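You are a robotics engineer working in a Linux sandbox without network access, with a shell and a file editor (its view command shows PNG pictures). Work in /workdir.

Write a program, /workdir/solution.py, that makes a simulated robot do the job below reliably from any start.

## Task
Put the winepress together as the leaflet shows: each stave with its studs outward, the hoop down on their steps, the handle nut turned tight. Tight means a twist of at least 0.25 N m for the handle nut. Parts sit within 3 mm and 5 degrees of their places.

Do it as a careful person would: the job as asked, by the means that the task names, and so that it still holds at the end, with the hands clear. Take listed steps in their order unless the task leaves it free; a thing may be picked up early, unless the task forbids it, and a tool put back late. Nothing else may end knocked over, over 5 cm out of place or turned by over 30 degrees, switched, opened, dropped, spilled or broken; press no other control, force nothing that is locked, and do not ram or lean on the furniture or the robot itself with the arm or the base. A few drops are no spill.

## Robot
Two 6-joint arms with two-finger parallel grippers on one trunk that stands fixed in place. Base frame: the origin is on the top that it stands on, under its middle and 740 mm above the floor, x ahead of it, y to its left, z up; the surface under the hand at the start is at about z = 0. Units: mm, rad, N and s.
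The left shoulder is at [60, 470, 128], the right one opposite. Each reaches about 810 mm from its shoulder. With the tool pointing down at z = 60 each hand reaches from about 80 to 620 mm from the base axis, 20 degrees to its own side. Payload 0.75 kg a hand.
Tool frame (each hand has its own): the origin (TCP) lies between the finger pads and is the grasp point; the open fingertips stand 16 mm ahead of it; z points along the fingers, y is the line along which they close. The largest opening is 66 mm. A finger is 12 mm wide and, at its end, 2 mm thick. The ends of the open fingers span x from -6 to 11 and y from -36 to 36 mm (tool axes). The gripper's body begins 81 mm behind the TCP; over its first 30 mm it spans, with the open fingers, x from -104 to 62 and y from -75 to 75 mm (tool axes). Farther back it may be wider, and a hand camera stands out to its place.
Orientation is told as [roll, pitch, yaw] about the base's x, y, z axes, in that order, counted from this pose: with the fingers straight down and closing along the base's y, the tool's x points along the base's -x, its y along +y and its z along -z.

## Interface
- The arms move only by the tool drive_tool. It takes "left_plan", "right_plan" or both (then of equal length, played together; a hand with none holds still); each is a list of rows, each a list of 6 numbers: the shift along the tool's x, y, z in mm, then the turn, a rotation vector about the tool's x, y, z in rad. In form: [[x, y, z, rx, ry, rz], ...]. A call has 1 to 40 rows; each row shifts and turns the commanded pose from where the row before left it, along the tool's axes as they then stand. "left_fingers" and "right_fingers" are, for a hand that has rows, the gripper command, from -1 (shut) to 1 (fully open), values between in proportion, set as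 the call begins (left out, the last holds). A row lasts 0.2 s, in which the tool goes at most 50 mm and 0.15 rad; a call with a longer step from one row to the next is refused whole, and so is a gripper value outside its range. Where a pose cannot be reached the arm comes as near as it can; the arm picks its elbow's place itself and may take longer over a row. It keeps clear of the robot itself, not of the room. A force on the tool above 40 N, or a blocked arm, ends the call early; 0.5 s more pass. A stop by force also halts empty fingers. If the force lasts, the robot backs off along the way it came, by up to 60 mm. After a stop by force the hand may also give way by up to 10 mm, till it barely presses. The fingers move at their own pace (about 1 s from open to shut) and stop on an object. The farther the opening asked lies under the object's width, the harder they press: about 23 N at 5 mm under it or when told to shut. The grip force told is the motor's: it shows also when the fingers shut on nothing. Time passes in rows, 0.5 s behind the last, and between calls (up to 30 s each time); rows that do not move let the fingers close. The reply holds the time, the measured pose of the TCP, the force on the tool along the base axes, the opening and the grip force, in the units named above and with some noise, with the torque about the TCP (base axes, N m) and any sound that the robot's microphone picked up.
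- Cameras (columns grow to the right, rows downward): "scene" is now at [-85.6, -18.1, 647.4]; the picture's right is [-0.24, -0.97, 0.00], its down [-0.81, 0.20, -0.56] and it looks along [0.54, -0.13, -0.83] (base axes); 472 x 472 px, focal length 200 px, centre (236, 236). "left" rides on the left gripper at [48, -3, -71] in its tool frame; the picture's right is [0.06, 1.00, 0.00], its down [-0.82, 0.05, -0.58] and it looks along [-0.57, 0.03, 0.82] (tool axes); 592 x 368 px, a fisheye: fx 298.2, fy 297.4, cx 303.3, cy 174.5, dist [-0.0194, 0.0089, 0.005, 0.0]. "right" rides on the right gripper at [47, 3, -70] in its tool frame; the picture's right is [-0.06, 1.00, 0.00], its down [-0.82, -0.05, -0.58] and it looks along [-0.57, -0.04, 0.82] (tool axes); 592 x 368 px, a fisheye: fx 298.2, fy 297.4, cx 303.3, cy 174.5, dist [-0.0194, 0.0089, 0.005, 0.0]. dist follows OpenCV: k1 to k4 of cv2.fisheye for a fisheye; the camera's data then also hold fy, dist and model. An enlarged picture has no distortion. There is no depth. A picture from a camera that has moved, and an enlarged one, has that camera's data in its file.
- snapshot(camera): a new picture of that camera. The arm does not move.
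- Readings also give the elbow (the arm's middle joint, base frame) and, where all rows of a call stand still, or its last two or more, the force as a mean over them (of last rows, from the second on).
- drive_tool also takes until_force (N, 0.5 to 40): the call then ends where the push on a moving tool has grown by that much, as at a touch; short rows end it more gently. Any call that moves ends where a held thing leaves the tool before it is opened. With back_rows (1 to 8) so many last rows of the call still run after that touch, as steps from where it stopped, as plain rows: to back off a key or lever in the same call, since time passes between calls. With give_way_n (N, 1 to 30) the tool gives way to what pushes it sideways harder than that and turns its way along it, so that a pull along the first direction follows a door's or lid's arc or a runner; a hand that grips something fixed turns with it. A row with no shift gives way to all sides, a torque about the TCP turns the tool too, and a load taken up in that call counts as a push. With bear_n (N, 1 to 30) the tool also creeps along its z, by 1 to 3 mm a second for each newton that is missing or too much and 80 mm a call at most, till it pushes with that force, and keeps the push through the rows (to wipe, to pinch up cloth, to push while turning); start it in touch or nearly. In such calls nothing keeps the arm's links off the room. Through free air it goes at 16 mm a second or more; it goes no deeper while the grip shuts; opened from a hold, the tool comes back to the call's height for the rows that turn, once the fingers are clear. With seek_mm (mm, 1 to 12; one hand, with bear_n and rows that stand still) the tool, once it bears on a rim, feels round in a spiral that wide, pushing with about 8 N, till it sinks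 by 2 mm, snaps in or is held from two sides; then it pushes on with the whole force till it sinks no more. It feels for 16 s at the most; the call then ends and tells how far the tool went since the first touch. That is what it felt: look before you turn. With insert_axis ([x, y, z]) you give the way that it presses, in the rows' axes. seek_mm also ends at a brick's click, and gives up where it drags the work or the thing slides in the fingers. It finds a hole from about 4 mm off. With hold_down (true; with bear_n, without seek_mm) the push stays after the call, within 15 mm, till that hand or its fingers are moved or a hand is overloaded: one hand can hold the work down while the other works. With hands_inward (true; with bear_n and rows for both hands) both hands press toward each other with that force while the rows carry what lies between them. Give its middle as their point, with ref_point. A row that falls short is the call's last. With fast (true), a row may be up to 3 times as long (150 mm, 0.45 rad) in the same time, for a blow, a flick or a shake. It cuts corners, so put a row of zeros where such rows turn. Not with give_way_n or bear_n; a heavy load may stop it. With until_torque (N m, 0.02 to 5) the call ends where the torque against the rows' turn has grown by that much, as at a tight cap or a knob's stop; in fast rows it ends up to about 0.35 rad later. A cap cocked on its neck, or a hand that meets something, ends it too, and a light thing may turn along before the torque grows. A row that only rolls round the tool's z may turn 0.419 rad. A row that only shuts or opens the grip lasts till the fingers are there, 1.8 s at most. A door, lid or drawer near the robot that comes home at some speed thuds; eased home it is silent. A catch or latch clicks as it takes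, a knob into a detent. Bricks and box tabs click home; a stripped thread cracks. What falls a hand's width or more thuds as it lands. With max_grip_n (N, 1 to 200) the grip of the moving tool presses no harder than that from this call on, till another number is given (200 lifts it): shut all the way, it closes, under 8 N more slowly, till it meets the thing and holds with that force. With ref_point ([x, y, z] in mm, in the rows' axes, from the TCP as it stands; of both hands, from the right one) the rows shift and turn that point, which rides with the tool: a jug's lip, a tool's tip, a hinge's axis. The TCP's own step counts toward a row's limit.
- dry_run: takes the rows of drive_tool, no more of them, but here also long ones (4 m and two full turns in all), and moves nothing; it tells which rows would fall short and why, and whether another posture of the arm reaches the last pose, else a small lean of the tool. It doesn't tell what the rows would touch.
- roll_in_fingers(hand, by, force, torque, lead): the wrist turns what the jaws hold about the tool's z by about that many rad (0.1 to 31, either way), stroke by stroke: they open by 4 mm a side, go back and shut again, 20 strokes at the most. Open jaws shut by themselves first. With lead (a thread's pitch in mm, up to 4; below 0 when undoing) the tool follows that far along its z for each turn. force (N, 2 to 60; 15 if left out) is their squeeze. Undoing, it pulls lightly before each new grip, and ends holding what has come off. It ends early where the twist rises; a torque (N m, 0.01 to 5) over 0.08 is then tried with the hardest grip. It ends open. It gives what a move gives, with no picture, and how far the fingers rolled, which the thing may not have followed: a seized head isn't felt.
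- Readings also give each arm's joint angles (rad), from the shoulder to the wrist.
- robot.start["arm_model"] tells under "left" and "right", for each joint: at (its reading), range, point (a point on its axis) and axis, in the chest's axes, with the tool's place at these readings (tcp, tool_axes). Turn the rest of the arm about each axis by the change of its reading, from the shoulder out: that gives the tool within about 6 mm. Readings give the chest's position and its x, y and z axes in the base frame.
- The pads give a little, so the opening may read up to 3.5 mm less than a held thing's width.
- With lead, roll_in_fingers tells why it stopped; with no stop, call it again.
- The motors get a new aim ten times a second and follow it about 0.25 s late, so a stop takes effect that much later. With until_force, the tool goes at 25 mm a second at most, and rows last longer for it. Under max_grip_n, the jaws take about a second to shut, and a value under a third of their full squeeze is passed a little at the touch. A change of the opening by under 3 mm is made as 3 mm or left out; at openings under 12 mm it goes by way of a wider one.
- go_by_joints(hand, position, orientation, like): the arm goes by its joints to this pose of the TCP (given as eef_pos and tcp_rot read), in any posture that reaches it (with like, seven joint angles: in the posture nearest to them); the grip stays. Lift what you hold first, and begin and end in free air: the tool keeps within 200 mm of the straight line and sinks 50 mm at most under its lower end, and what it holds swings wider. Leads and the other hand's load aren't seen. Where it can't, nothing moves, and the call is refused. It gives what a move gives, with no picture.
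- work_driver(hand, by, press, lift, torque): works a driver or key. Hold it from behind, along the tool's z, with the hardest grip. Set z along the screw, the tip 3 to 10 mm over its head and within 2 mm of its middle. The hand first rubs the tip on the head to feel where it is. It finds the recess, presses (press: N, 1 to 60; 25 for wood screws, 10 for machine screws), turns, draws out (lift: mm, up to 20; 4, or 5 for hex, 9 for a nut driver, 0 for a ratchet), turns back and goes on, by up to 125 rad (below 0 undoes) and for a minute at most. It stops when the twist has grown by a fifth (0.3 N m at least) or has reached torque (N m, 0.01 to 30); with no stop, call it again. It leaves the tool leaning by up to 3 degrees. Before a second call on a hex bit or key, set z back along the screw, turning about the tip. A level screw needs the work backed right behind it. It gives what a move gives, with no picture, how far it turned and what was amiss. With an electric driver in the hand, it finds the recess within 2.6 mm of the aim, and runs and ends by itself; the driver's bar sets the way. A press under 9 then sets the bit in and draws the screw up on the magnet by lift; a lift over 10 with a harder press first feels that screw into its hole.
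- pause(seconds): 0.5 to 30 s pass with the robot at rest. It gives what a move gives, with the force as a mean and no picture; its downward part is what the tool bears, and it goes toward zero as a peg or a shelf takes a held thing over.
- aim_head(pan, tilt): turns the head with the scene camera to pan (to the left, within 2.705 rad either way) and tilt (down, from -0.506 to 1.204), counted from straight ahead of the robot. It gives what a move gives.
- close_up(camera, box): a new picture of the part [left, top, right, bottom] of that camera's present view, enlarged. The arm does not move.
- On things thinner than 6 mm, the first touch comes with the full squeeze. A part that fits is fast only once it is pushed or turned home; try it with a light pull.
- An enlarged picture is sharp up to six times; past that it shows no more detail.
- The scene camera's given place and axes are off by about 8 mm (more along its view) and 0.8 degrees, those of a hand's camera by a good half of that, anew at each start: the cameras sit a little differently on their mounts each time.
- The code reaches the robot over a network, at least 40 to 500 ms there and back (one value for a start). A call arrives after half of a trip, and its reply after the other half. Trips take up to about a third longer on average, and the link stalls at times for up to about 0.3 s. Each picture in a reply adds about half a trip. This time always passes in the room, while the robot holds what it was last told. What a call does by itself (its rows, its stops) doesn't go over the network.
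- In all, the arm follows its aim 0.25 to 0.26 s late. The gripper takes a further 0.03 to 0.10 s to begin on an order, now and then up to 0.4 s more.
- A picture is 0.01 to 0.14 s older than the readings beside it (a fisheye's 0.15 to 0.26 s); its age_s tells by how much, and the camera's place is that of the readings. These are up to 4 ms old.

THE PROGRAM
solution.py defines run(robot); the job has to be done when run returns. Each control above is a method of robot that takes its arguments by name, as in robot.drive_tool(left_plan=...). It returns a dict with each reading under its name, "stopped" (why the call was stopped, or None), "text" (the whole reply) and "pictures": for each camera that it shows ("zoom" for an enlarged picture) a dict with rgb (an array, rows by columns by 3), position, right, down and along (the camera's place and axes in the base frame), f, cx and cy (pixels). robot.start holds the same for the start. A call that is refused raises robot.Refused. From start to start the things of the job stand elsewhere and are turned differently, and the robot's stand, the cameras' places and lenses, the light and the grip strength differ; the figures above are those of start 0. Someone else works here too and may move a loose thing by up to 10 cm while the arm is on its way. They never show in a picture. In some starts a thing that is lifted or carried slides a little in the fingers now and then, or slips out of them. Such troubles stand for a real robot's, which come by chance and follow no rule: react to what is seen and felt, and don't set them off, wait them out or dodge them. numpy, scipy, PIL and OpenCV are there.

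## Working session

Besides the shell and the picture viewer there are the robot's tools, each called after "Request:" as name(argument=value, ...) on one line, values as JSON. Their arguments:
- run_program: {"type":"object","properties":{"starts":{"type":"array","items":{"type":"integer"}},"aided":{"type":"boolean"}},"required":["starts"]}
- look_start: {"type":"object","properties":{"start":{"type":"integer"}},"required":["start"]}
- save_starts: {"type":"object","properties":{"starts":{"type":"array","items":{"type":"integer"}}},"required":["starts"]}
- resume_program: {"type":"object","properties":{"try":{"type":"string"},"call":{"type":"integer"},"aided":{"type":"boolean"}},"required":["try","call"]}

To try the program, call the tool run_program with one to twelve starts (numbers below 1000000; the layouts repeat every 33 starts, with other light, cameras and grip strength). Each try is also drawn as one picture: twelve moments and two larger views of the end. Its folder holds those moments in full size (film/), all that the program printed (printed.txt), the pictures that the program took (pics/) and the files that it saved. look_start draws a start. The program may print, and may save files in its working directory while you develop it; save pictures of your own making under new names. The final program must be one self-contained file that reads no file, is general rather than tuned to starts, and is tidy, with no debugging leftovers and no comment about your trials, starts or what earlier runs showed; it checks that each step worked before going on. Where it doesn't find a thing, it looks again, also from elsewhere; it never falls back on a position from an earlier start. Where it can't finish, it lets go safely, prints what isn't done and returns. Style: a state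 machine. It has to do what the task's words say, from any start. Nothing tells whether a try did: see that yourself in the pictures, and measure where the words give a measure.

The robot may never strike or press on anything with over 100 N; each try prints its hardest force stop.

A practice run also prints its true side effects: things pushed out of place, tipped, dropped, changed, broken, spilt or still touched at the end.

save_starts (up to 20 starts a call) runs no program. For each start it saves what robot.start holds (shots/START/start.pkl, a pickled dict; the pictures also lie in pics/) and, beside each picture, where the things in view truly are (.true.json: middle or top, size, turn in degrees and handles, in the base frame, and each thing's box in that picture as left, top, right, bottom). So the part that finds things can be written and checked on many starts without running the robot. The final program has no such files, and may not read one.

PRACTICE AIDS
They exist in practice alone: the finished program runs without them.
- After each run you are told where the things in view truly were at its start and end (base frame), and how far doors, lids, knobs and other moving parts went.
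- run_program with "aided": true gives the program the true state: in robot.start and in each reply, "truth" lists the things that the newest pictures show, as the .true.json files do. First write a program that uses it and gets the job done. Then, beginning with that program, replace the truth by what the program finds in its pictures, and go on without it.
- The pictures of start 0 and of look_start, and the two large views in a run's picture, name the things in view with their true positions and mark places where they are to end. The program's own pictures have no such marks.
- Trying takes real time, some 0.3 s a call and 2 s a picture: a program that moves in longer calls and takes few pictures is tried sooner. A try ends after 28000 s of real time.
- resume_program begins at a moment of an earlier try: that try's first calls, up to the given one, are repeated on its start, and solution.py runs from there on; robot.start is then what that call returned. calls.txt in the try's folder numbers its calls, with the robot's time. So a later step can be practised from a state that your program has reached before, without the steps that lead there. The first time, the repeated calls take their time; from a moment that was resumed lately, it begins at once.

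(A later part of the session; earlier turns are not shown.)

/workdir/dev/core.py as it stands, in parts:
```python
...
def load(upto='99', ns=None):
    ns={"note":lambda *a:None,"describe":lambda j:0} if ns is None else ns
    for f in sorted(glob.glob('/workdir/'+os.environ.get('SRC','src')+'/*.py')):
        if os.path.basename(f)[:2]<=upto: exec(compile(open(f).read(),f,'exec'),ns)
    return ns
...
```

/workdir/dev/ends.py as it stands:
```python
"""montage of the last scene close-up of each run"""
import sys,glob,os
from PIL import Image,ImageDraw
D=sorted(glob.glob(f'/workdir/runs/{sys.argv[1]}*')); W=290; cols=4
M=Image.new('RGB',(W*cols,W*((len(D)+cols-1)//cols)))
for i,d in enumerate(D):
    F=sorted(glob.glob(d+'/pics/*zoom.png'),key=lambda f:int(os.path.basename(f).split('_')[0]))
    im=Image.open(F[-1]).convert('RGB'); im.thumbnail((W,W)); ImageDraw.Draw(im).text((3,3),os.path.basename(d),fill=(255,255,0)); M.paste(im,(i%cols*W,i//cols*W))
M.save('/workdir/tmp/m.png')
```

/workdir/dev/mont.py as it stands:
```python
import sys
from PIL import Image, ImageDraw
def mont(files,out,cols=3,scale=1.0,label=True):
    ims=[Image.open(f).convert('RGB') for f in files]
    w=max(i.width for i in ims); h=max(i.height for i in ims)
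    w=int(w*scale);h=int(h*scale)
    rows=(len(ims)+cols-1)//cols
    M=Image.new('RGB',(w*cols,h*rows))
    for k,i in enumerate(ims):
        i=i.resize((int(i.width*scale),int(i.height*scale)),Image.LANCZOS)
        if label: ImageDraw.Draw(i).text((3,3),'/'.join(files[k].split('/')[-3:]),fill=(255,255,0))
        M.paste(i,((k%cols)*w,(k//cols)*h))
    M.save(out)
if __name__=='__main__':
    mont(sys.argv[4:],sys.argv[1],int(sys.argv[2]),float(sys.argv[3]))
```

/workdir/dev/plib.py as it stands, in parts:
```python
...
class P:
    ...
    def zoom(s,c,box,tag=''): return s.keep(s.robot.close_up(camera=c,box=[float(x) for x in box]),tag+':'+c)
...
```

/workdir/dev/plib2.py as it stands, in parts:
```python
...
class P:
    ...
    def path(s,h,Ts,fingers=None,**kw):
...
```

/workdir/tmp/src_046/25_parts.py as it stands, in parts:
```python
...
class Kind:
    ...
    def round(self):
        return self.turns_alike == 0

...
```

Request:
run_program(starts=[165,178,179,180,199,201,202,203,204,205,207,209])

```text
start 165: the program ran to its end; ended at 1579 s after 893 calls; force stops 0; side effects: none; picture: runs/047_start165/film.png
truly, at the start (base frame, mm): press pan middle [393.0, -157.0, 100.0], turned 179.0 degrees; stave middle [435.0, 259.0, 62.0], turned -92.0 degrees; stave middle [433.0, 211.0, 62.0], turned -92.0 degrees; stave middle [431.0, 163.0, 62.0], turned -92.0 degrees; stave middle [429.0, 115.0, 62.0], turned -92.0 degrees; stave middle [427.0, 67.0, 62.0], turned -92.0 degrees; stave middle [385.0, 261.0, 62.0], turned -92.0 degrees; stave middle [383.0, 213.0, 62.0], turned -92.0 degrees; stave middle [381.0, 165.0, 62.0], turned -92.0 degrees; stave middle [379.0, 117.0, 62.0], turned -92.0 degrees; stave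 middle [377.0, 69.0, 62.0], turned -92.0 degrees; hoop middle [422.0, -386.0, 9.0], turned -94.0 degrees; drain disc middle [211.0, -250.0, 11.0], turned 93.0 degrees; pressing plate middle [230.0, -410.0, 15.0], turned 86.0 degrees; spacer block middle [529.0, -515.0, 15.0], turned -152.0 degrees; spacer block middle [347.0, -616.0, 15.0], turned -24.0 degrees
truly, at the end (base frame, mm): press pan middle [393.0, -157.0, 100.0], turned 179.0 degrees; stave middle [412.0, -225.0, 118.0], turned 17.0 degrees; stave middle [444.0, -202.0, 118.0], turned 53.0 degrees; stave middle [456.0, -165.0, 118.0], turned 89.0 degrees; stave middle [445.0, -128.0, 118.0], turned 125.0 degrees; stave middle [414.0, -105.0, 118.0], turned 161.0 degrees; stave middle [342.0, -201.0, 118.0], turned -55.0 degrees; stave middle [330.0, -163.0, 118.0], turned -91.0 degrees; stave middle [343.0, -127.0, 118.0], turned -127.0 degrees; stave middle [375.0, -104.0, 118.0], turned -163.0 degrees; stave middle [373.0, -224.0, 118.0], turned -19.0 degrees; hoop middle [392.0, -165.0, 161.0], turned -63.0 degrees; drain disc middle [393.0, -164.0, 73.0], turned 75.0 degrees; pressing plate middle [393.0, -164.0, 99.0], turned 103.0 degrees; spacer block middle [394.0, -164.0, 129.0], turned -111.0 degrees; spacer block middle [394.0, -165.0, 159.0], turned 41.0 degrees
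The winepress is together and its nut is tight.

start 178: the program ran to its end; ended at 1312 s after 753 calls; force stops 0; side effects: none; picture: runs/047_start178/film.png
truly, at the start (base frame, mm): press pan middle [339.0, -29.0, 100.0], turned -85.0 degrees; stave middle [376.0, 327.0, 62.0], turned -86.0 degrees; stave middle [379.0, 280.0, 62.0], turned -86.0 degrees; stave middle [383.0, 232.0, 62.0], turned -86.0 degrees; stave middle [386.0, 184.0, 62.0], turned -86.0 degrees; stave middle [389.0, 136.0, 62.0], turned -86.0 degrees; stave middle [326.0, 324.0, 62.0], turned -86.0 degrees; stave middle [330.0, 276.0, 62.0], turned -86.0 degrees; stave middle [333.0, 228.0, 62.0], turned -86.0 degrees; stave middle [336.0, 180.0, 62.0], turned -86.0 degrees; stave middle [339.0, 133.0, 62.0], turned -86.0 degrees; hoop middle [418.0, -251.0, 9.0], turned -88.0 degrees; drain disc middle [182.0, -247.0, 11.0], turned 179.0 degrees; pressing plate middle [378.0, -417.0, 15.0], turned 31.0 degrees; spacer block middle [572.0, -296.0, 15.0], turned -115.0 degrees; spacer block middle [568.0, -437.0, 15.0], turned 6.0 degrees
truly, at the end (base frame, mm): press pan middle [339.0, -29.0, 100.0], turned -85.0 degrees; stave middle [407.0, -42.0, 118.0], turned 77.0 degrees; stave middle [387.0, -75.0, 118.0], turned 41.0 degrees; stave middle [352.0, -91.0, 118.0], turned 5.0 degrees; stave middle [314.0, -82.0, 118.0], turned -31.0 degrees; stave middle [288.0, -53.0, 118.0], turned -67.0 degrees; stave middle [404.0, -3.0, 118.0], turned 113.0 degrees; stave middle [378.0, 26.0, 118.0], turned 149.0 degrees; stave middle [340.0, 35.0, 118.0], turned -175.0 degrees; stave middle [304.0, 19.0, 118.0], turned -139.0 degrees; stave middle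 [284.0, -14.0, 118.0], turned -103.0 degrees; hoop middle [346.0, -28.0, 161.0], turned 2.0 degrees; drain disc middle [346.0, -28.0, 73.0], turned 89.0 degrees; pressing plate middle [346.0, -29.0, 99.0], turned 149.0 degrees; spacer block middle [346.0, -28.0, 129.0], turned -85.0 degrees; spacer block middle [346.0, -29.0, 159.0], turned 46.0 degrees
The winepress is together and its nut is tight.

start 179: the program ran to its end; ended at 1407 s after 768 calls; force stops 0; side effects: none; picture: runs/047_start179/film.png
truly, at the start (base frame, mm): press pan middle [312.0, -10.0, 100.0], turned -101.0 degrees; stave middle [349.0, 345.0, 62.0], turned -95.0 degrees; stave middle [345.0, 297.0, 62.0], turned -95.0 degrees; stave middle [341.0, 249.0, 62.0], turned -95.0 degrees; stave middle [337.0, 201.0, 62.0], turned -95.0 degrees; stave middle [333.0, 153.0, 62.0], turned -95.0 degrees; stave middle [299.0, 349.0, 62.0], turned -95.0 degrees; stave middle [295.0, 301.0, 62.0], turned -95.0 degrees; stave middle [291.0, 253.0, 62.0], turned -95.0 degrees; stave middle [287.0, 206.0, 62.0], turned -95.0 degrees; stave middle [283.0, 158.0, 62.0], turned -95.0 degrees; hoop middle [402.0, -254.0, 9.0], turned -62.0 degrees; drain disc middle [234.0, -228.0, 11.0], turned -90.0 degrees; pressing plate middle [93.0, -302.0, 15.0], turned 164.0 degrees; spacer block middle [560.0, -401.0, 15.0], turned -13.0 degrees; spacer block middle [260.0, -408.0, 15.0], turned 18.0 degrees
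truly, at the end (base frame, mm): press pan middle [312.0, -10.0, 100.0], turned -101.0 degrees; stave middle [373.0, -43.0, 118.0], turned 61.0 degrees; stave middle [345.0, -69.0, 118.0], turned 25.0 degrees; stave middle [306.0, -74.0, 118.0], turned -12.0 degrees; stave middle [272.0, -55.0, 118.0], turned -47.0 degrees; stave middle [256.0, -19.0, 118.0], turned -83.0 degrees; stave middle [381.0, -4.0, 118.0], turned 97.0 degrees; stave middle [365.0, 31.0, 118.0], turned 133.0 degrees; stave middle [331.0, 50.0, 118.0], turned 169.0 degrees; stave middle [292.0, 45.0, 118.0], turned -155.0 degrees; stave middle [264.0, 19.0, 118.0], turned -119.0 degrees; hoop middle [319.0, -13.0, 161.0], turned -98.0 degrees; drain disc middle [319.0, -11.0, 73.0], turned -6.0 degrees; pressing plate middle [318.0, -12.0, 99.0], turned 20.0 degrees; spacer block middle [318.0, -12.0, 129.0], turned 23.0 degrees; spacer block middle [318.0, -12.0, 159.0], turned 139.0 degrees
The winepress is together and its nut is tight.

start 180: the program ran to its end; ended at 1500 s after 783 calls; force stops 0; side effects: none; picture: runs/047_start180/film.png
truly, at the start (base frame, mm): press pan middle [391.0, -33.0, 100.0], turned -89.0 degrees; stave middle [446.0, 312.0, 62.0], turned -93.0 degrees; stave middle [444.0, 264.0, 62.0], turned -93.0 degrees; stave middle [441.0, 216.0, 62.0], turned -93.0 degrees; stave middle [438.0, 168.0, 62.0], turned -93.0 degrees; stave middle [436.0, 120.0, 62.0], turned -93.0 degrees; stave middle [397.0, 314.0, 62.0], turned -93.0 degrees; stave middle [394.0, 266.0, 62.0], turned -93.0 degrees; stave middle [391.0, 218.0, 62.0], turned -93.0 degrees; stave middle [388.0, 171.0, 62.0], turned -93.0 degrees; stave middle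 [386.0, 123.0, 62.0], turned -93.0 degrees; hoop middle [428.0, -270.0, 9.0], turned -94.0 degrees; drain disc middle [142.0, -124.0, 11.0], turned 54.0 degrees; pressing plate middle [264.0, -460.0, 15.0], turned 161.0 degrees; spacer block middle [257.0, -175.0, 15.0], turned -176.0 degrees; spacer block middle [157.0, -310.0, 15.0], turned 89.0 degrees
truly, at the end (base frame, mm): press pan middle [391.0, -33.0, 100.0], turned -89.0 degrees; stave middle [458.0, -51.0, 118.0], turned 73.0 degrees; stave middle [436.0, -82.0, 118.0], turned 37.0 degrees; stave middle [399.0, -95.0, 118.0], turned 1.0 degrees; stave middle [362.0, -84.0, 118.0], turned -35.0 degrees; stave middle [339.0, -53.0, 118.0], turned -71.0 degrees; stave middle [458.0, -12.0, 118.0], turned 109.0 degrees; stave middle [434.0, 19.0, 118.0], turned 145.0 degrees; stave middle [397.0, 31.0, 118.0], turned -179.0 degrees; stave middle [360.0, 18.0, 118.0], turned -143.0 degrees; stave middle [339.0, -14.0, 118.0], turned -107.0 degrees; hoop middle [399.0, -33.0, 161.0], turned -150.0 degrees; drain disc middle [398.0, -33.0, 73.0], turned 104.0 degrees; pressing plate middle [398.0, -33.0, 99.0], turned -78.0 degrees; spacer block middle [399.0, -32.0, 129.0], turned 101.0 degrees; spacer block middle [399.0, -32.0, 159.0], turned -118.0 degrees
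The winepress is together and its nut is tight.

start 199: the program ran to its end; ended at 1300 s after 725 calls; force stops 0; side effects: none; picture: runs/047_start199/film.png
truly, at the start (base frame, mm): press pan middle [354.0, 15.0, 100.0], turned -96.0 degrees; stave middle [429.0, 380.0, 62.0], turned -82.0 degrees; stave middle [436.0, 332.0, 62.0], turned -82.0 degrees; stave middle [443.0, 285.0, 62.0], turned -82.0 degrees; stave middle [449.0, 237.0, 62.0], turned -82.0 degrees; stave middle [456.0, 190.0, 62.0], turned -82.0 degrees; stave middle [379.0, 373.0, 62.0], turned -82.0 degrees; stave middle [386.0, 325.0, 62.0], turned -82.0 degrees; stave middle [393.0, 278.0, 62.0], turned -82.0 degrees; stave middle [400.0, 230.0, 62.0], turned -82.0 degrees; stave middle [407.0, 183.0, 62.0], turned -82.0 degrees; hoop middle [426.0, -184.0, 9.0], turned -88.0 degrees; drain disc middle [152.0, -114.0, 11.0], turned 168.0 degrees; pressing plate middle [187.0, -326.0, 15.0], turned -28.0 degrees; spacer block middle [414.0, -364.0, 15.0], turned 13.0 degrees; spacer block middle [523.0, -314.0, 15.0], turned -158.0 degrees
truly, at the end (base frame, mm): press pan middle [354.0, 15.0, 100.0], turned -96.0 degrees; stave middle [419.0, -11.0, 118.0], turned 66.0 degrees; stave middle [393.0, -40.0, 118.0], turned 30.0 degrees; stave middle [355.0, -48.0, 118.0], turned -6.0 degrees; stave middle [319.0, -33.0, 118.0], turned -42.0 degrees; stave middle [299.0, 1.0, 118.0], turned -78.0 degrees; stave middle [422.0, 28.0, 118.0], turned 102.0 degrees; stave middle [403.0, 61.0, 118.0], turned 138.0 degrees; stave middle [367.0, 77.0, 118.0], turned 174.0 degrees; stave middle [329.0, 69.0, 118.0], turned -149.0 degrees; stave middle [303.0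, 39.0, 118.0], turned -113.0 degrees; hoop middle [362.0, 15.0, 161.0], turned -141.0 degrees; drain disc middle [360.0, 14.0, 73.0], turned -137.0 degrees; pressing plate middle [360.0, 14.0, 99.0], turned -142.0 degrees; spacer block middle [361.0, 14.0, 159.0], turned 126.0 degrees; spacer block middle [361.0, 15.0, 129.0], turned -68.0 degrees
The winepress is together and its nut is tight.

start 201: the program ran to its end; ended at 1288 s after 704 calls; force stops 0; side effects: none; picture: runs/047_start201/film.png
truly, at the start (base frame, mm): press pan middle [289.0, 53.0, 100.0], turned 97.0 degrees; stave middle [374.0, 448.0, 62.0], turned -88.0 degrees; stave middle [376.0, 400.0, 62.0], turned -88.0 degrees; stave middle [378.0, 352.0, 62.0], turned -88.0 degrees; stave middle [380.0, 304.0, 62.0], turned -88.0 degrees; stave middle [382.0, 256.0, 62.0], turned -88.0 degrees; stave middle [324.0, 446.0, 62.0], turned -88.0 degrees; stave middle [326.0, 398.0, 62.0], turned -88.0 degrees; stave middle [328.0, 350.0, 62.0], turned -88.0 degrees; stave middle [330.0, 302.0, 62.0], turned -88.0 degrees; stave middle [332.0, 254.0, 62.0], turned -88.0 degrees; hoop middle [370.0, -174.0, 9.0], turned -93.0 degrees; drain disc middle [215.0, -145.0, 11.0], turned -85.0 degrees; pressing plate middle [207.0, -330.0, 15.0], turned 151.0 degrees; spacer block middle [549.0, -268.0, 15.0], turned 2.0 degrees; spacer block middle [3.0, -148.0, 15.0], turned -81.0 degrees
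truly, at the end (base frame, mm): press pan middle [289.0, 53.0, 100.0], turned 97.0 degrees; stave middle [220.0, 64.0, 118.0], turned -101.0 degrees; stave middle [239.0, 98.0, 118.0], turned -137.0 degrees; stave middle [274.0, 115.0, 118.0], turned -173.0 degrees; stave middle [312.0, 107.0, 118.0], turned 151.0 degrees; stave middle [339.0, 80.0, 118.0], turned 115.0 degrees; stave middle [225.0, 25.0, 118.0], turned -65.0 degrees; stave middle [252.0, -3.0, 118.0], turned -29.0 degrees; stave middle [290.0, -10.0, 118.0], turned 7.0 degrees; stave middle [325.0, 7.0, 118.0], turned 43.0 degrees; stave middle [344.0, 41.0, 118.0], turned 79.0 degrees; hoop middle [282.0, 53.0, 161.0], turned -145.0 degrees; drain disc middle [282.0, 52.0, 73.0], turned -113.0 degrees; pressing plate middle [283.0, 53.0, 99.0], turned -15.0 degrees; spacer block middle [282.0, 53.0, 129.0], turned 92.0 degrees; spacer block middle [282.0, 53.0, 159.0], turned -38.0 degrees
carry: the right arm was stopped: stopped in row 6 (right hand): the held thing left the tool; the commanded pose is now the measured one
The winepress is together and its nut is tight.

start 202: the program ran to its end; ended at 1431 s after 784 calls; force stops 0; side effects: none; picture: runs/047_start202/film.png
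truly, at the start (base frame, mm): press pan middle [333.0, 12.0, 100.0], turned -83.0 degrees; stave middle [454.0, 376.0, 62.0], turned -95.0 degrees; stave middle [450.0, 329.0, 62.0], turned -95.0 degrees; stave middle [446.0, 281.0, 62.0], turned -95.0 degrees; stave middle [442.0, 233.0, 62.0], turned -95.0 degrees; stave middle [438.0, 185.0, 62.0], turned -95.0 degrees; stave middle [405.0, 381.0, 62.0], turned -95.0 degrees; stave middle [401.0, 333.0, 62.0], turned -95.0 degrees; stave middle [397.0, 285.0, 62.0], turned -95.0 degrees; stave middle [393.0, 237.0, 62.0], turned -95.0 degrees; stave middle [389.0, 189.0, 62.0], turned -95.0 degrees; hoop middle [458.0, -279.0, 9.0], turned -6.0 degrees; drain disc middle [291.0, -207.0, 11.0], turned 3.0 degrees; pressing plate middle [287.0, -379.0, 15.0], turned 175.0 degrees; spacer block middle [125.0, -325.0, 15.0], turned -148.0 degrees; spacer block middle [483.0, -419.0, 15.0], turned -73.0 degrees
truly, at the end (base frame, mm): press pan middle [333.0, 12.0, 100.0], turned -83.0 degrees; stave middle [402.0, 1.0, 118.0], turned 79.0 degrees; stave middle [383.0, -34.0, 118.0], turned 43.0 degrees; stave middle [348.0, -50.0, 118.0], turned 7.0 degrees; stave middle [310.0, -43.0, 118.0], turned -29.0 degrees; stave middle [283.0, -14.0, 118.0], turned -65.0 degrees; stave middle [398.0, 39.0, 118.0], turned 115.0 degrees; stave middle [371.0, 67.0, 118.0], turned 151.0 degrees; stave middle [333.0, 75.0, 118.0], turned -173.0 degrees; stave middle [297.0, 58.0, 118.0], turned -137.0 degrees; stave middle [278.0, 25.0, 118.0], turned -101.0 degrees; hoop middle [340.0, 13.0, 161.0], turned -48.0 degrees; drain disc middle [340.0, 12.0, 73.0], turned -62.0 degrees; pressing plate middle [340.0, 13.0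, 99.0], turned 17.0 degrees; spacer block middle [341.0, 12.0, 159.0], turned 15.0 degrees; spacer block middle [341.0, 13.0, 129.0], turned -91.0 degrees
approach: the pressing plate is not where it was
The winepress is together and its nut is tight.

start 203: the program ran to its end; ended at 1752 s after 908 calls; force stops 0; side effects: none; picture: runs/047_start203/film.png
truly, at the start (base frame, mm): press pan middle [311.0, -140.0, 100.0], turned 98.0 degrees; stave middle [375.0, 245.0, 62.0], turned -101.0 degrees; stave middle [366.0, 198.0, 62.0], turned -101.0 degrees; stave middle [357.0, 151.0, 62.0], turned -101.0 degrees; stave middle [348.0, 104.0, 62.0], turned -101.0 degrees; stave middle [338.0, 57.0, 62.0], turned -101.0 degrees; stave middle [326.0, 255.0, 62.0], turned -101.0 degrees; stave middle [317.0, 208.0, 62.0], turned -101.0 degrees; stave middle [308.0, 161.0, 62.0], turned -101.0 degrees; stave middle [298.0, 114.0, 62.0], turned -101.0 degrees; stave middle [289.0, 67.0, 62.0], turned -101.0 degrees; hoop middle [437.0, -367.0, 9.0], turned -115.0 degrees; drain disc middle [188.0, -371.0, 11.0], turned 90.0 degrees; pressing plate middle [234.0, -577.0, 15.0], turned -162.0 degrees; spacer block middle [403.0, -560.0, 15.0], turned -88.0 degrees; spacer block middle [501.0, -520.0, 15.0], turned 94.0 degrees
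truly, at the end (base frame, mm): press pan middle [311.0, -140.0, 100.0], turned 98.0 degrees; stave middle [296.0, -79.0, 118.0], turned -172.0 degrees; stave middle [334.0, -86.0, 118.0], turned 152.0 degrees; stave middle [361.0, -114.0, 118.0], turned 116.0 degrees; stave middle [274.0, -197.0, 118.0], turned -29.0 degrees; stave middle [248.0, -169.0, 118.0], turned -64.0 degrees; stave middle [313.0, -203.0, 118.0], turned 8.0 degrees; stave middle [348.0, -187.0, 118.0], turned 44.0 degrees; stave middle [366.0, -152.0, 118.0], turned 80.0 degrees; stave middle [261.0, -96.0, 118.0], turned -136.0 degrees; stave middle [242.0, -130.0, 118.0], turned -100.0 degrees; hoop middle [303.0, -141.0, 161.0], turned -83.0 degrees; drain disc middle [303.0, -142.0, 73.0], turned 51.0 degrees; pressing plate middle [304.0, -141.0, 99.0], turned -71.0 degrees; spacer block middle [305.0, -141.0, 159.0], turned -20.0 degrees; spacer block middle [305.0, -141.0, 129.0], turned 162.0 degrees
lower: the stave does not go in
The winepress is together and its nut is tight.

start 204: the program ran to its end; ended at 1445 s after 808 calls; force stops 0; side effects: none; picture: runs/047_start204/film.png
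truly, at the start (base frame, mm): press pan middle [306.0, -97.0, 100.0], turned -89.0 degrees; stave middle [424.0, 279.0, 62.0], turned -90.0 degrees; stave middle [424.0, 231.0, 62.0], turned -90.0 degrees; stave middle [424.0, 183.0, 62.0], turned -90.0 degrees; stave middle [425.0, 135.0, 62.0], turned -90.0 degrees; stave middle [425.0, 87.0, 62.0], turned -90.0 degrees; stave middle [374.0, 279.0, 62.0], turned -90.0 degrees; stave middle [374.0, 231.0, 62.0], turned -90.0 degrees; stave middle [374.0, 183.0, 62.0], turned -90.0 degrees; stave middle [375.0, 135.0, 62.0], turned -90.0 degrees; stave middle [375.0, 87.0, 62.0], turned -90.0 degrees; hoop middle [365.0, -311.0, 9.0], turned -96.0 degrees; drain disc middle [102.0, -298.0, 11.0], turned -7.0 degrees; pressing plate middle [439.0, -508.0, 15.0], turned 18.0 degrees; spacer block middle [303.0, -452.0, 15.0], turned 68.0 degrees; spacer block middle [552.0, -230.0, 15.0], turned 30.0 degrees
truly, at the end (base frame, mm): press pan middle [306.0, -97.0, 100.0], turned -89.0 degrees; stave middle [373.0, -116.0, 118.0], turned 72.0 degrees; stave middle [350.0, -148.0, 118.0], turned 36.0 degrees; stave middle [313.0, -160.0, 118.0], turned 0.0 degrees; stave middle [275.0, -47.0, 118.0], turned -144.0 degrees; stave middle [253.0, -79.0, 118.0], turned -107.0 degrees; stave middle [372.0, -77.0, 118.0], turned 109.0 degrees; stave middle [349.0, -46.0, 118.0], turned 145.0 degrees; stave middle [277.0, -149.0, 118.0], turned -35.0 degrees; stave middle [254.0, -117.0, 118.0], turned -71.0 degrees; stave middle [312.0, -35.0, 118.0], turned -179.0 degrees; hoop middle [314.0, -98.0, 161.0], turned -73.0 degrees; drain disc middle [313.0, -98.0, 73.0], turned -19.0 degrees; pressing plate middle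 [313.0, -98.0, 99.0], turned 91.0 degrees; spacer block middle [313.0, -98.0, 159.0], turned 128.0 degrees; spacer block middle [314.0, -97.0, 129.0], turned 67.0 degrees
The winepress is together and its nut is tight.

start 205: the program ran to its end; ended at 1444 s after 725 calls; force stops 0; side effects: none; picture: runs/047_start205/film.png
truly, at the start (base frame, mm): press pan middle [324.0, 37.0, 100.0], turned -91.0 degrees; stave middle [294.0, 403.0, 62.0], turned -83.0 degrees; stave middle [300.0, 356.0, 62.0], turned -83.0 degrees; stave middle [306.0, 308.0, 62.0], turned -83.0 degrees; stave middle [312.0, 260.0, 62.0], turned -83.0 degrees; stave middle [317.0, 213.0, 62.0], turned -83.0 degrees; stave middle [245.0, 397.0, 62.0], turned -83.0 degrees; stave middle [251.0, 350.0, 62.0], turned -83.0 degrees; stave middle [256.0, 302.0, 62.0], turned -83.0 degrees; stave middle [262.0, 254.0, 62.0], turned -83.0 degrees; stave middle [268.0, 207.0, 62.0], turned -83.0 degrees; hoop middle [403.0, -223.0, 9.0], turned -95.0 degrees; drain disc middle [184.0, -141.0, 11.0], turned -106.0 degrees; pressing plate middle [203.0, -315.0, 15.0], turned -138.0 degrees; spacer block middle [381.0, -377.0, 15.0], turned -173.0 degrees; spacer block middle [613.0, -273.0, 15.0], turned 121.0 degrees
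truly, at the end (base frame, mm): press pan middle [324.0, 37.0, 100.0], turned -91.0 degrees; stave middle [391.0, 17.0, 118.0], turned 71.0 degrees; stave middle [368.0, -15.0, 118.0], turned 36.0 degrees; stave middle [331.0, -26.0, 118.0], turned -1.0 degrees; stave middle [294.0, -14.0, 118.0], turned -37.0 degrees; stave middle [271.0, 18.0, 118.0], turned -73.0 degrees; stave middle [391.0, 56.0, 118.0], turned 107.0 degrees; stave middle [368.0, 86.0, 118.0], turned 143.0 degrees; stave middle [332.0, 99.0, 118.0], turned 180.0 degrees; stave middle [295.0, 88.0, 118.0], turned -144.0 degrees; stave middle [272.0, 57.0, 118.0], turned -109.0 degrees; hoop middle [332.0, 35.0, 161.0], turned 26.0 degrees; drain disc middle [332.0, 37.0, 73.0], turned -106.0 degrees; pressing plate middle [331.0, 36.0, 99.0], turned 29.0 degrees; spacer block middle [332.0, 36.0, 159.0], turned 43.0 degrees; spacer block middle [332.0, 37.0, 129.0], turned 89.0 degrees
grasp: the fingers did not close on the spacer block
The winepress is together and its nut is tight.

start 207: the program ran to its end; ended at 1488 s after 849 calls; force stops 0; side effects: none; picture: runs/047_start207/film.png
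truly, at the start (base frame, mm): press pan middle [327.0, 7.0, 100.0], turned 171.0 degrees; stave middle [353.0, 399.0, 62.0], turned -101.0 degrees; stave middle [343.0, 352.0, 62.0], turned -101.0 degrees; stave middle [334.0, 305.0, 62.0], turned -101.0 degrees; stave middle [325.0, 258.0, 62.0], turned -101.0 degrees; stave middle [316.0, 211.0, 62.0], turned -101.0 degrees; stave middle [304.0, 409.0, 62.0], turned -101.0 degrees; stave middle [294.0, 362.0, 62.0], turned -101.0 degrees; stave middle [285.0, 315.0, 62.0], turned -101.0 degrees; stave middle [276.0, 267.0, 62.0], turned -101.0 degrees; stave middle [266.0, 220.0, 62.0], turned -101.0 degrees; hoop middle [370.0, -215.0, 9.0], turned -90.0 degrees; drain disc middle [178.0, -250.0, 11.0], turned 21.0 degrees; pressing plate middle [247.0, -461.0, 15.0], turned -107.0 degrees; spacer block middle [128.0, -59.0, 15.0], turned -153.0 degrees; spacer block middle [407.0, -446.0, 15.0], turned -50.0 degrees
truly, at the end (base frame, mm): press pan middle [327.0, 7.0, 100.0], turned 170.0 degrees; stave middle [297.0, -56.0, 118.0], turned -28.0 degrees; stave middle [270.0, -28.0, 118.0], turned -63.0 degrees; stave middle [264.0, 11.0, 118.0], turned -100.0 degrees; stave middle [282.0, 45.0, 118.0], turned -136.0 degrees; stave middle [317.0, 62.0, 118.0], turned -172.0 degrees; stave middle [335.0, -62.0, 118.0], turned 8.0 degrees; stave middle [370.0, -45.0, 118.0], turned 45.0 degrees; stave middle [388.0, -11.0, 118.0], turned 80.0 degrees; stave middle [382.0, 28.0, 118.0], turned 116.0 degrees; stave middle [355.0, 56.0, 118.0], turned 152.0 degrees; hoop middle [325.0, 0.0, 161.0], turned -140.0 degrees; drain disc middle [326.0, -1.0, 73.0], turned -44.0 degrees; pressing plate middle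 [326.0, 0.0, 99.0], turned 62.0 degrees; spacer block middle [326.0, -1.0, 129.0], turned -85.0 degrees; spacer block middle [327.0, 0.0, 159.0], turned 79.0 degrees
carry: the right arm was stopped: stopped in row 7 (right hand): the held thing left the tool; the commanded pose is now the measured one
approach: the pressing plate is not where it was
grasp: the right arm was stopped: stopped in row 7 (right hand): the held thing left the tool; the commanded pose is now the measured one
The winepress is together and its nut is tight.

start 209: the program ran to its end; ended at 1481 s after 766 calls; force stops 0; side effects: none; picture: runs/047_start209/film.png
truly, at the start (base frame, mm): press pan middle [333.0, 150.0, 100.0], turned -96.0 degrees; stave middle [426.0, 542.0, 62.0], turned -93.0 degrees; stave middle [423.0, 494.0, 62.0], turned -93.0 degrees; stave middle [420.0, 446.0, 62.0], turned -93.0 degrees; stave middle [417.0, 398.0, 62.0], turned -93.0 degrees; stave middle [414.0, 351.0, 62.0], turned -93.0 degrees; stave middle [376.0, 545.0, 62.0], turned -93.0 degrees; stave middle [373.0, 497.0, 62.0], turned -93.0 degrees; stave middle [370.0, 449.0, 62.0], turned -93.0 degrees; stave middle [367.0, 401.0, 62.0], turned -93.0 degrees; stave middle [364.0, 353.0, 62.0], turned -93.0 degrees; hoop middle [420.0, -65.0, 9.0], turned -90.0 degrees; drain disc middle [265.0, -70.0, 11.0], turned -91.0 degrees; pressing plate middle [134.0, -241.0, 15.0], turned -176.0 degrees; spacer block middle [259.0, -175.0, 15.0], turned -154.0 degrees; spacer block middle [403.0, -263.0, 15.0], turned -151.0 degrees
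truly, at the end (base frame, mm): press pan middle [333.0, 150.0, 100.0], turned -96.0 degrees; stave middle [397.0, 123.0, 118.0], turned 66.0 degrees; stave middle [371.0, 95.0, 118.0], turned 30.0 degrees; stave middle [332.0, 87.0, 118.0], turned -6.0 degrees; stave middle [297.0, 103.0, 118.0], turned -43.0 degrees; stave middle [278.0, 137.0, 118.0], turned -79.0 degrees; stave middle [401.0, 162.0, 118.0], turned 102.0 degrees; stave middle [382.0, 196.0, 118.0], turned 138.0 degrees; stave middle [347.0, 212.0, 118.0], turned 173.0 degrees; stave middle [308.0, 204.0, 118.0], turned -151.0 degrees; stave middle [282.0, 175.0, 118.0], turned -114.0 degrees; hoop middle [340.0, 149.0, 161.0], turned -60.0 degrees; drain disc middle [339.0, 149.0, 73.0], turned -62.0 degrees; pressing plate middle [340.0, 149.0, 99.0], turned 129.0 degrees; spacer block middle [340.0, 149.0, 129.0], turned -88.0 degrees; spacer block middle [340.0, 149.0, 159.0], turned -86.0 degrees
grasp: the left arm was stopped: stopped in row 7 (left hand): the held thing left the tool; the commanded pose is now the measured one
grasp: the left arm was stopped: stopped in row 7 (left hand): the held thing left the tool; the commanded pose is now the measured one
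The winepress is together and its nut is tight.
```

```bash
cd /workdir; cmp solution.py tmp/solution_046.py && echo "solution unchanged"; ls -d runs/047*; python dev/ends.py 047; for d in runs/046* runs/047*; do echo "$d: $(cat $d/printed.txt | cut -c1-150 | tr '\n' '|')"; done; ls runs/047_start203; head -5 runs/047_start203/calls.txt | cut -c1-250
```

```text
solution unchanged
runs/047_start165
runs/047_start178
runs/047_start179
runs/047_start180
runs/047_start199
runs/047_start201
runs/047_start202
runs/047_start203
runs/047_start204
runs/047_start205
runs/047_start207
runs/047_start209
runs/046_start154: The winepress is together and its nut is tight.|
runs/046_start155: The winepress is together and its nut is tight.|
runs/046_start156: The winepress is together and its nut is tight.|
runs/046_start157: The winepress is together and its nut is tight.|
runs/046_start158: The winepress is together and its nut is tight.|
runs/046_start159: approach: the hoop is not where it was|The winepress is together and its nut is tight.|
runs/046_start160: The winepress is together and its nut is tight.|
runs/046_start161: The winepress is together and its nut is tight.|
runs/046_start162: The winepress is together and its nut is tight.|
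runs/046_start163: The winepress is together and its nut is tight.|
runs/046_start164: approach: the spacer block is not where it was|The winepress is together and its nut is tight.|
runs/046_start200: The winepress is together and its nut is tight.|
runs/047_start165: The winepress is together and its nut is tight.|
runs/047_start178: The winepress is together and its nut is tight.|
runs/047_start179: The winepress is together and its nut is tight.|
runs/047_start180: The winepress is together and its nut is tight.|
runs/047_start199: The winepress is together and its nut is tight.|
runs/047_start201: carry: the right arm was stopped: stopped in row 6 (right hand): the held thing left the tool; the commanded pose is now the measured one|The winepress is together and its nut is tight.|
runs/047_start202: approach: the pressing plate is not where it was|The winepress is together and its nut is tight.|
runs/047_start203: lower: the stave does not go in|The winepress is together and its nut is tight.|
runs/047_start204: The winepress is together and its nut is tight.|
runs/047_start205: grasp: the fingers did not close on the spacer block|The winepress is together and its nut is tight.|
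runs/047_start207: carry: the right arm was stopped: stopped in row 7 (right hand): the held thing left the tool; the commanded pose is now the measured one|approach: the pressing plate is not where it was|grasp: the right arm was stopped: stopped in row 7 (right hand): the held thing left the tool; the commanded pose is now the measured one|The winepress is together and its nut is tight.|
runs/047_start209: grasp: the left arm was stopped: stopped in row 7 (left hand): the held thing left the tool; the commanded pose is now the measured one|grasp: the left arm was stopped: stopped in row 7 (left hand): the held thing left the tool; the commanded pose is now the measured one|The winepress is together and its nut is tight.|
calls.txt
film
film.png
pics
printed.txt
solution.py
1 0.8 s go_by_joints
2 5.8 s drive_tool
3 6.7 s go_by_joints
4 9.9 s drive_tool
5 11.3 s aim_head
```

View /workdir/tmp/m.png

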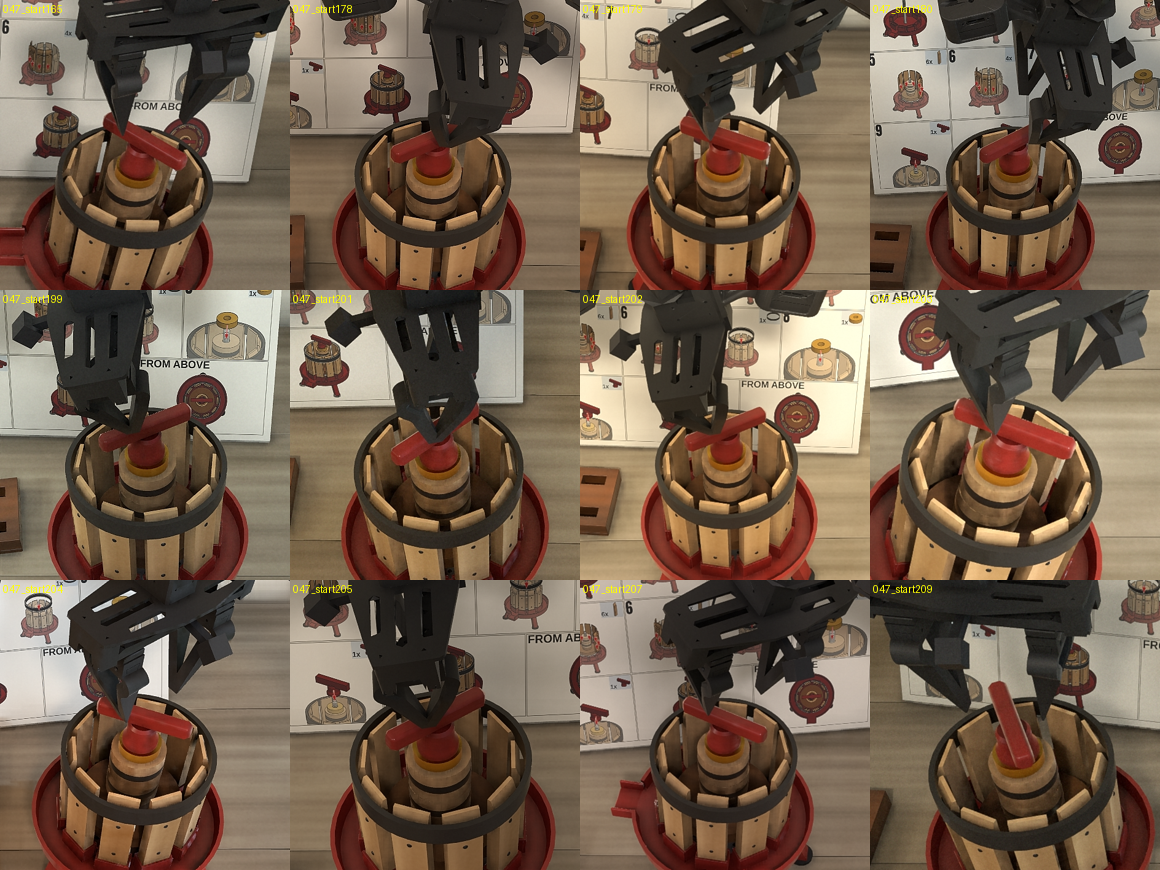

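```bash
cd /workdir; cat > tmp/meas.py <<'EOF'
import numpy as np
# start: staves (x,y,turn) ; hoop, disc, plate, spacer, spacer (x,y)  -- copied from the true end places that run_program printed
T={
165:"412 -225 17 444 -202 53 456 -165 89 445 -128 125 414 -105 161 342 -201 -55 330 -163 -91 343 -127 -127 375 -104 -163 373 -224 -19;392 -165 393 -164 393 -164 394 -164 394 -165",
178:"407 -42 77 387 -75 41 352 -91 5 314 -82 -31 288 -53 -67 404 -3 113 378 26 149 340 35 -175 304 19 -139 284 -14 -103;346 -28 346 -28 346 -29 346 -28 346 -29",
179:"373 -43 61 345 -69 25 306 -74 -12 272 -55 -47 256 -19 -83 381 -4 97 365 31 133 331 50 169 292 45 -155 264 19 -119;319 -13 319 -11 318 -12 318 -12 318 -12",
180:"458 -51 73 436 -82 37 399 -95 1 362 -84 -35 339 -53 -71 458 -12 109 434 19 145 397 31 -179 360 18 -143 339 -14 -107;399 -33 398 -33 398 -33 399 -32 399 -32",
199:"419 -11 66 393 -40 30 355 -48 -6 319 -33 -42 299 1 -78 422 28 102 403 61 138 367 77 174 329 69 -149 303 39 -113;362 15 360 14 360 14 361 14 361 15",
201:"220 64 -101 239 98 -137 274 115 -173 312 107 151 339 80 115 225 25 -65 252 -3 -29 290 -10 7 325 7 43 344 41 79;282 53 282 52 283 53 282 53 282 53",
202:"402 1 79 383 -34 43 348 -50 7 310 -43 -29 283 -14 -65 398 39 115 371 67 151 333 75 -173 297 58 -137 278 25 -101;340 13 340 12 340 13 341 12 341 13",
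203:"296 -79 -172 334 -86 152 361 -114 116 274 -197 -29 248 -169 -64 313 -203 8 348 -187 44 366 -152 80 261 -96 -136 242 -130 -100;303 -141 303 -142 304 -141 305 -141 305 -141",
204:"373 -116 72 350 -148 36 313 -160 0 275 -47 -144 253 -79 -107 372 -77 109 349 -46 145 277 -149 -35 254 -117 -71 312 -35 -179;314 -98 313 -98 313 -98 313 -98 314 -97",
205:"391 17 71 368 -15 36 331 -26 -1 294 -14 -37 271 18 -73 391 56 107 368 86 143 332 99 180 295 88 -144 272 57 -109;332 35 332 37 331 36 332 36 332 37",
207:"297 -56 -28 270 -28 -63 264 11 -100 282 45 -136 317 62 -172 335 -62 8 370 -45 45 388 -11 80 382 28 116 355 56 152;325 0 326 -1 326 0 326 -1 327 0",
209:"397 123 66 371 95 30 332 87 -6 297 103 -43 278 137 -79 401 162 102 382 196 138 347 212 173 308 204 -151 282 175 -114;340 149 339 149 340 149 340 149 340 149",
200:"266 -59 71 242 -88 34 205 -100 -2 168 -87 -38 147 -55 -74 267 -20 106 245 12 142 209 24 178 171 14 -146 147 -16 -109;205 -38 207 -38 207 -38 207 -38 207 -38",
154:"398 -45 82 381 -80 45 347 -97 9 308 -91 -27 280 -64 -63 392 -6 117 365 21 153 326 26 -171 291 9 -135 274 -26 -99;335 -35 337 -36 337 -36 336 -36 336 -36",
155:"144 -8 -22 114 17 -58 105 55 -94 119 91 -130 152 111 -166 183 -11 14 215 10 50 230 46 86 220 84 122 190 109 158;166 49 167 50 167 51 167 50 168 51",
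156:"390 -9 70 366 -39 34 328 -50 -2 292 -36 -38 270 -4 -74 392 31 106 370 63 142 333 76 178 296 66 -146 272 36 -110;331 12 331 13 331 13 331 14 331 14",
157:"402 147 73 380 115 37 343 103 1 306 114 -35 282 145 -71 401 186 109 378 217 145 341 228 -179 304 216 -143 282 184 -107;341 165 342 166 342 166 342 166 342 165",
158:"391 35 66 365 6 30 327 -2 -7 292 14 -42 273 48 -78 396 73 102 376 107 138 341 123 174 303 115 -150 277 87 -114;334 60 334 61 334 60 334 60 334 61",
159:"313 -10 18 345 13 54 357 50 90 345 88 126 314 110 162 275 -9 -18 243 14 -54 231 51 -90 244 88 -126 275 110 -162;295 50 294 50 294 51 294 50 294 51",
160:"444 32 70 420 2 34 382 -9 -2 346 4 -37 324 36 -74 445 72 106 423 103 143 386 116 178 349 105 -146 325 75 -110;384 54 384 54 385 54 385 54 385 54",
161:"435 -25 69 411 -56 33 373 -66 -3 337 -53 -39 315 -20 -75 437 13 105 415 46 141 379 59 177 341 49 -147 317 18 -111;376 -3 376 -4 375 -4 376 -4 376 -4",
162:"314 -73 75 293 -106 39 249 6 -177 213 -8 -140 192 -41 -105 312 -34 111 287 -4 147 219 -110 -33 194 -80 -69 256 -120 3;254 -57 253 -56 253 -56 254 -56 253 -56",
163:"401 -67 71 378 -98 35 340 -110 -1 304 -97 -37 281 -65 -73 401 -27 107 379 4 143 342 16 179 305 5 -145 281 -27 -109;341 -47 341 -46 341 -47 342 -47 340 -47",
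164:"373 -58 78 353 -92 42 317 -107 6 279 -99 -30 253 -70 -66 369 -19 114 343 10 150 305 18 -174 269 2 -138 250 -31 -102;311 -44 311 -45 311 -44 311 -44 312 -45"}
for s,t in T.items():
    a,b=t.split(';'); S=np.array(a.split(),float).reshape(-1,3); R=np.array(b.split(),float).reshape(-1,2)
    c=S[:,:2].mean(0); d=S[:,:2]-c; bear=np.degrees(np.arctan2(d[:,1],d[:,0]))
    ph=np.angle(np.exp(10j*np.radians(bear)).mean())/10; slot=np.degrees(ph)+36*np.round((bear-np.degrees(ph))/36)
    off=np.linalg.norm(d-63.1*np.c_[np.cos(np.radians(slot)),np.sin(np.radians(slot))],axis=1); turn=(S[:,2]-slot-90+180)%360-180
    r=np.linalg.norm(R-c,axis=1)
    print(s,f'sockets used {len(set(np.round(slot%360)))} stave off {off.max():.1f} mm turn {abs(turn).max():.1f} deg | hoop {r[0]:.1f} | stack {r[1:].max():.1f}')
EOF
python tmp/meas.py; python dev/mont.py tmp/m2.png 2 0.5 runs/047_start201/film.png runs/047_start207/film.png 2>&1 | tail -1; python - <<'EOF'
from PIL import Image
print(Image.open('/workdir/runs/047_start207/film.png').size)
EOF
ls runs/047_start207/film; ls runs/047_start207/pics | head -8; ls runs/047_start207/pics | wc -l
```

```text
165 sockets used 10 stave off 0.6 mm turn 0.2 deg | hoop 1.5 | stack 0.8
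178 sockets used 10 stave off 0.6 mm turn 0.3 deg | hoop 0.2 | stack 1.0
179 sockets used 10 stave off 0.6 mm turn 0.7 deg | hoop 1.2 | stack 1.0
180 sockets used 10 stave off 1.1 mm turn 0.0 deg | hoop 1.1 | stack 0.9
199 sockets used 10 stave off 0.6 mm turn 0.6 deg | hoop 1.3 | stack 0.9
201 sockets used 10 stave off 0.8 mm turn 0.5 deg | hoop 0.6 | stack 1.2
202 sockets used 10 stave off 0.7 mm turn 0.1 deg | hoop 0.7 | stack 0.9
203 sockets used 10 stave off 0.8 mm turn 0.8 deg | hoop 1.3 | stack 1.5
204 sockets used 10 stave off 1.2 mm turn 0.7 deg | hoop 1.3 | stack 1.3
205 sockets used 10 stave off 1.6 mm turn 0.5 deg | hoop 1.7 | stack 0.9
207 sockets used 10 stave off 0.5 mm turn 0.7 deg | hoop 1.0 | stack 1.0
209 sockets used 10 stave off 0.6 mm turn 0.6 deg | hoop 0.6 | stack 0.6
200 sockets used 10 stave off 1.6 mm turn 0.7 deg | hoop 1.8 | stack 0.6
154 sockets used 10 stave off 1.0 mm turn 0.7 deg | hoop 1.2 | stack 1.1
155 sockets used 10 stave off 0.8 mm turn 0.2 deg | hoop 1.8 | stack 1.0
156 sockets used 10 stave off 0.7 mm turn 0.3 deg | hoop 1.4 | stack 0.6
157 sockets used 10 stave off 0.6 mm turn 0.0 deg | hoop 1.0 | stack 0.5
158 sockets used 10 stave off 0.7 mm turn 0.6 deg | hoop 0.6 | stack 0.6
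159 sockets used 10 stave off 0.8 mm turn 0.3 deg | hoop 0.9 | stack 0.5
160 sockets used 10 stave off 0.7 mm turn 0.7 deg | hoop 0.6 | stack 0.7
161 sockets used 10 stave off 0.6 mm turn 0.6 deg | hoop 0.5 | stack 1.1
162 sockets used 10 stave off 0.5 mm turn 0.7 deg | hoop 1.1 | stack 1.5
163 sockets used 10 stave off 0.8 mm turn 0.4 deg | hoop 0.4 | stack 1.3
164 sockets used 10 stave off 0.6 mm turn 0.4 deg | hoop 0.6 | stack 1.0
(1280, 1000)
00_0s.png
01_36s.png
02_95s.png
03_135s.png
04_220s.png
05_313s.png
06_491s.png
07_693s.png
08_869s.png
09_1026s.png
10_1282s.png
11_1488s.png
000_left.json
000_left.png
000_right.json
000_right.png
000_scene.json
000_scene.png
008_zoom.json
008_zoom.png
466
```

View /workdir/runs/047_start207/film.png

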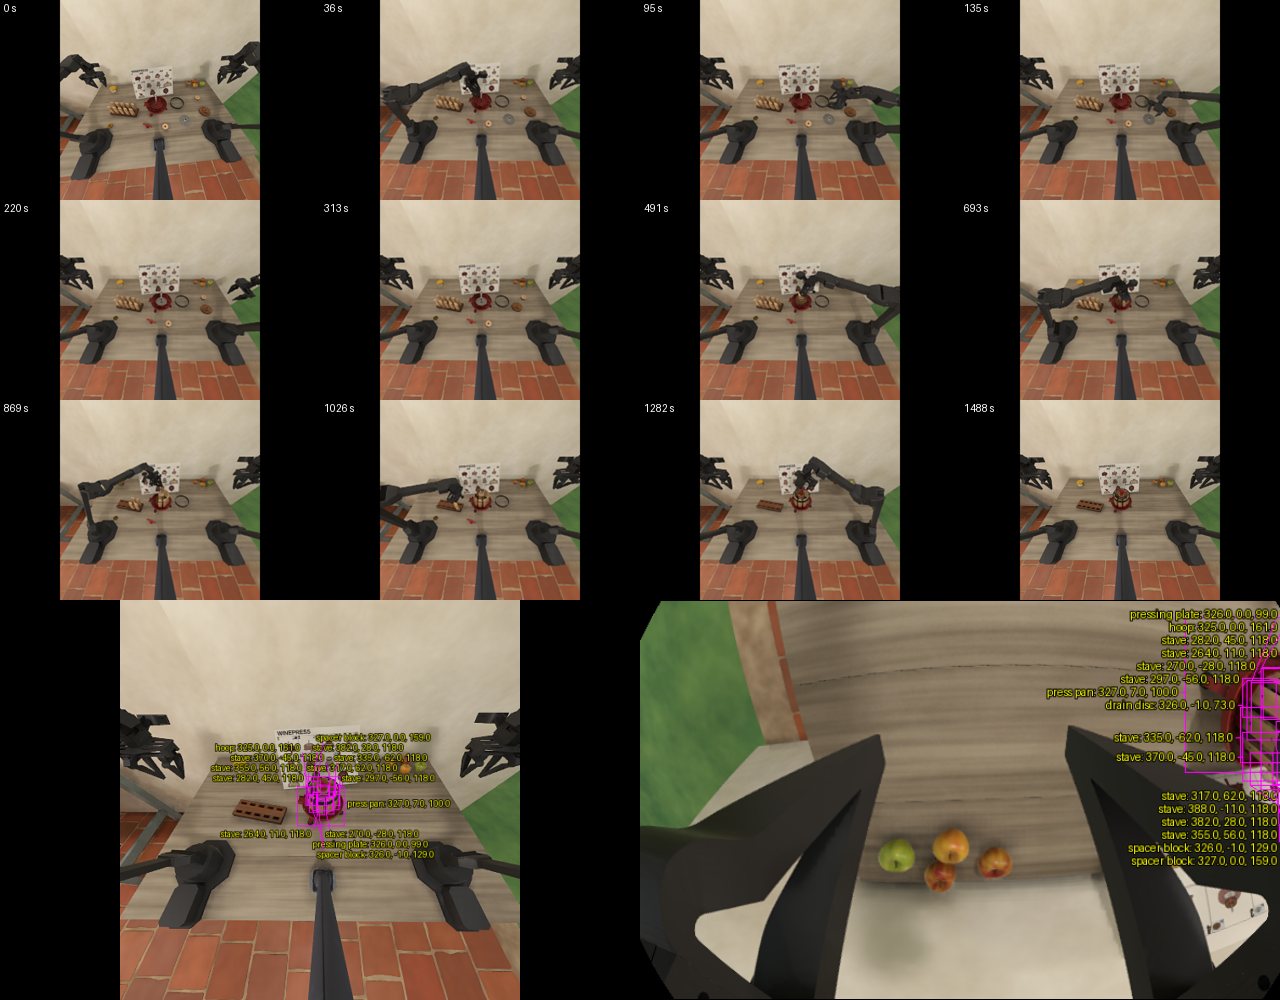

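```bash
cd /workdir; python - <<'EOF'
import json,glob,os,numpy as np
for run in ('047_start203','047_start205'):
    F=sorted(glob.glob(f'runs/{run}/pics/*zoom.json'),key=lambda f:int(os.path.basename(f).split('_')[0]))
    print(run,len(F)); J=json.load(open(F[20])); print({k:(v if not isinstance(v,list) else np.round(v,1).tolist()) for k,v in J.items()})
    L=[l.split() for l in open(f'runs/{run}/calls.txt')]; C=[l for l in L if l[3]=='close_up']; print(len(C))
    out=[]
    for f,c in zip(F[-len(C):],C):
        J=json.load(open(f)); p=np.array(J['position']); out.append((os.path.basename(f).split('_')[0],c[0],c[1],p))
    if '203' in run:
        hand=[o for o in out if o[3][2]<600]; i=0
        while i<len(hand):
            j=i
            while j<len(hand) and np.linalg.norm(hand[j][3]-hand[i][3])<25: j+=1
            if j-i>=6: print('repeats',j-i,hand[i][:3],hand[j-1][:3],hand[i][3].round())
            i=j
    else:
        for o in out:
            if 200<float(o[2])<480 and o[3][2]<600: print(o[:3],o[3].round())
EOF
```

```text
047_start203 233
{'position': [220.2, 6.5, 259.2], 'right': [0.8, 0.5, -0.0], 'down': [0.3, -0.5, 0.8], 'along': [0.4, -0.7, -0.6], 'f': 336.8, 'cx': 271.9, 'cy': 313.9, 'age_s': 0.209}
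233
repeats 25 ('486', '436', '807.4') ('585', '532', '939.7') [253. -55. 235.]
047_start205 195
{'position': [273.9, 134.9, 293.3], 'right': [0.8, 0.6, -0.0], 'down': [0.4, -0.6, 0.6], 'along': [0.3, -0.5, -0.8], 'f': 336.6, 'cx': 322.4, 'cy': 320.4, 'age_s': 0.224}
195
('150', '123', '204.8') [ 225. -283.  154.]
('158', '130', '215.7') [ 205. -304.  152.]
('163', '134', '228.3') [324.  21. 336.]
('174', '144', '246.3') [303.   5. 248.]
('182', '151', '262.0') [ 547. -346.  116.]
('205', '172', '300.4') [ 623. -275.  277.]
('209', '176', '307.9') [ 405. -263.  237.]
('214', '180', '313.4') [ 497. -446.  233.]
('224', '189', '331.8') [ 568. -457.   98.]
('231', '196', '342.3') [ 580. -433.   97.]
('235', '199', '351.7') [258. -11. 277.]
('246', '209', '369.2') [238. -25. 211.]
('252', '215', '380.3') [ 397. -371.  149.]
('261', '223', '392.2') [ 374. -374.  146.]
('265', '227', '405.0') [339.  34. 329.]
('276', '237', '421.8') [329.  18. 298.]
('285', '245', '441.9') [295. 384. 240.]
('292', '252', '453.0') [292. 405. 237.]
('297', '256', '465.9') [387.   8. 287.]
('298', '257', '466.3') [387.   8. 287.]
```

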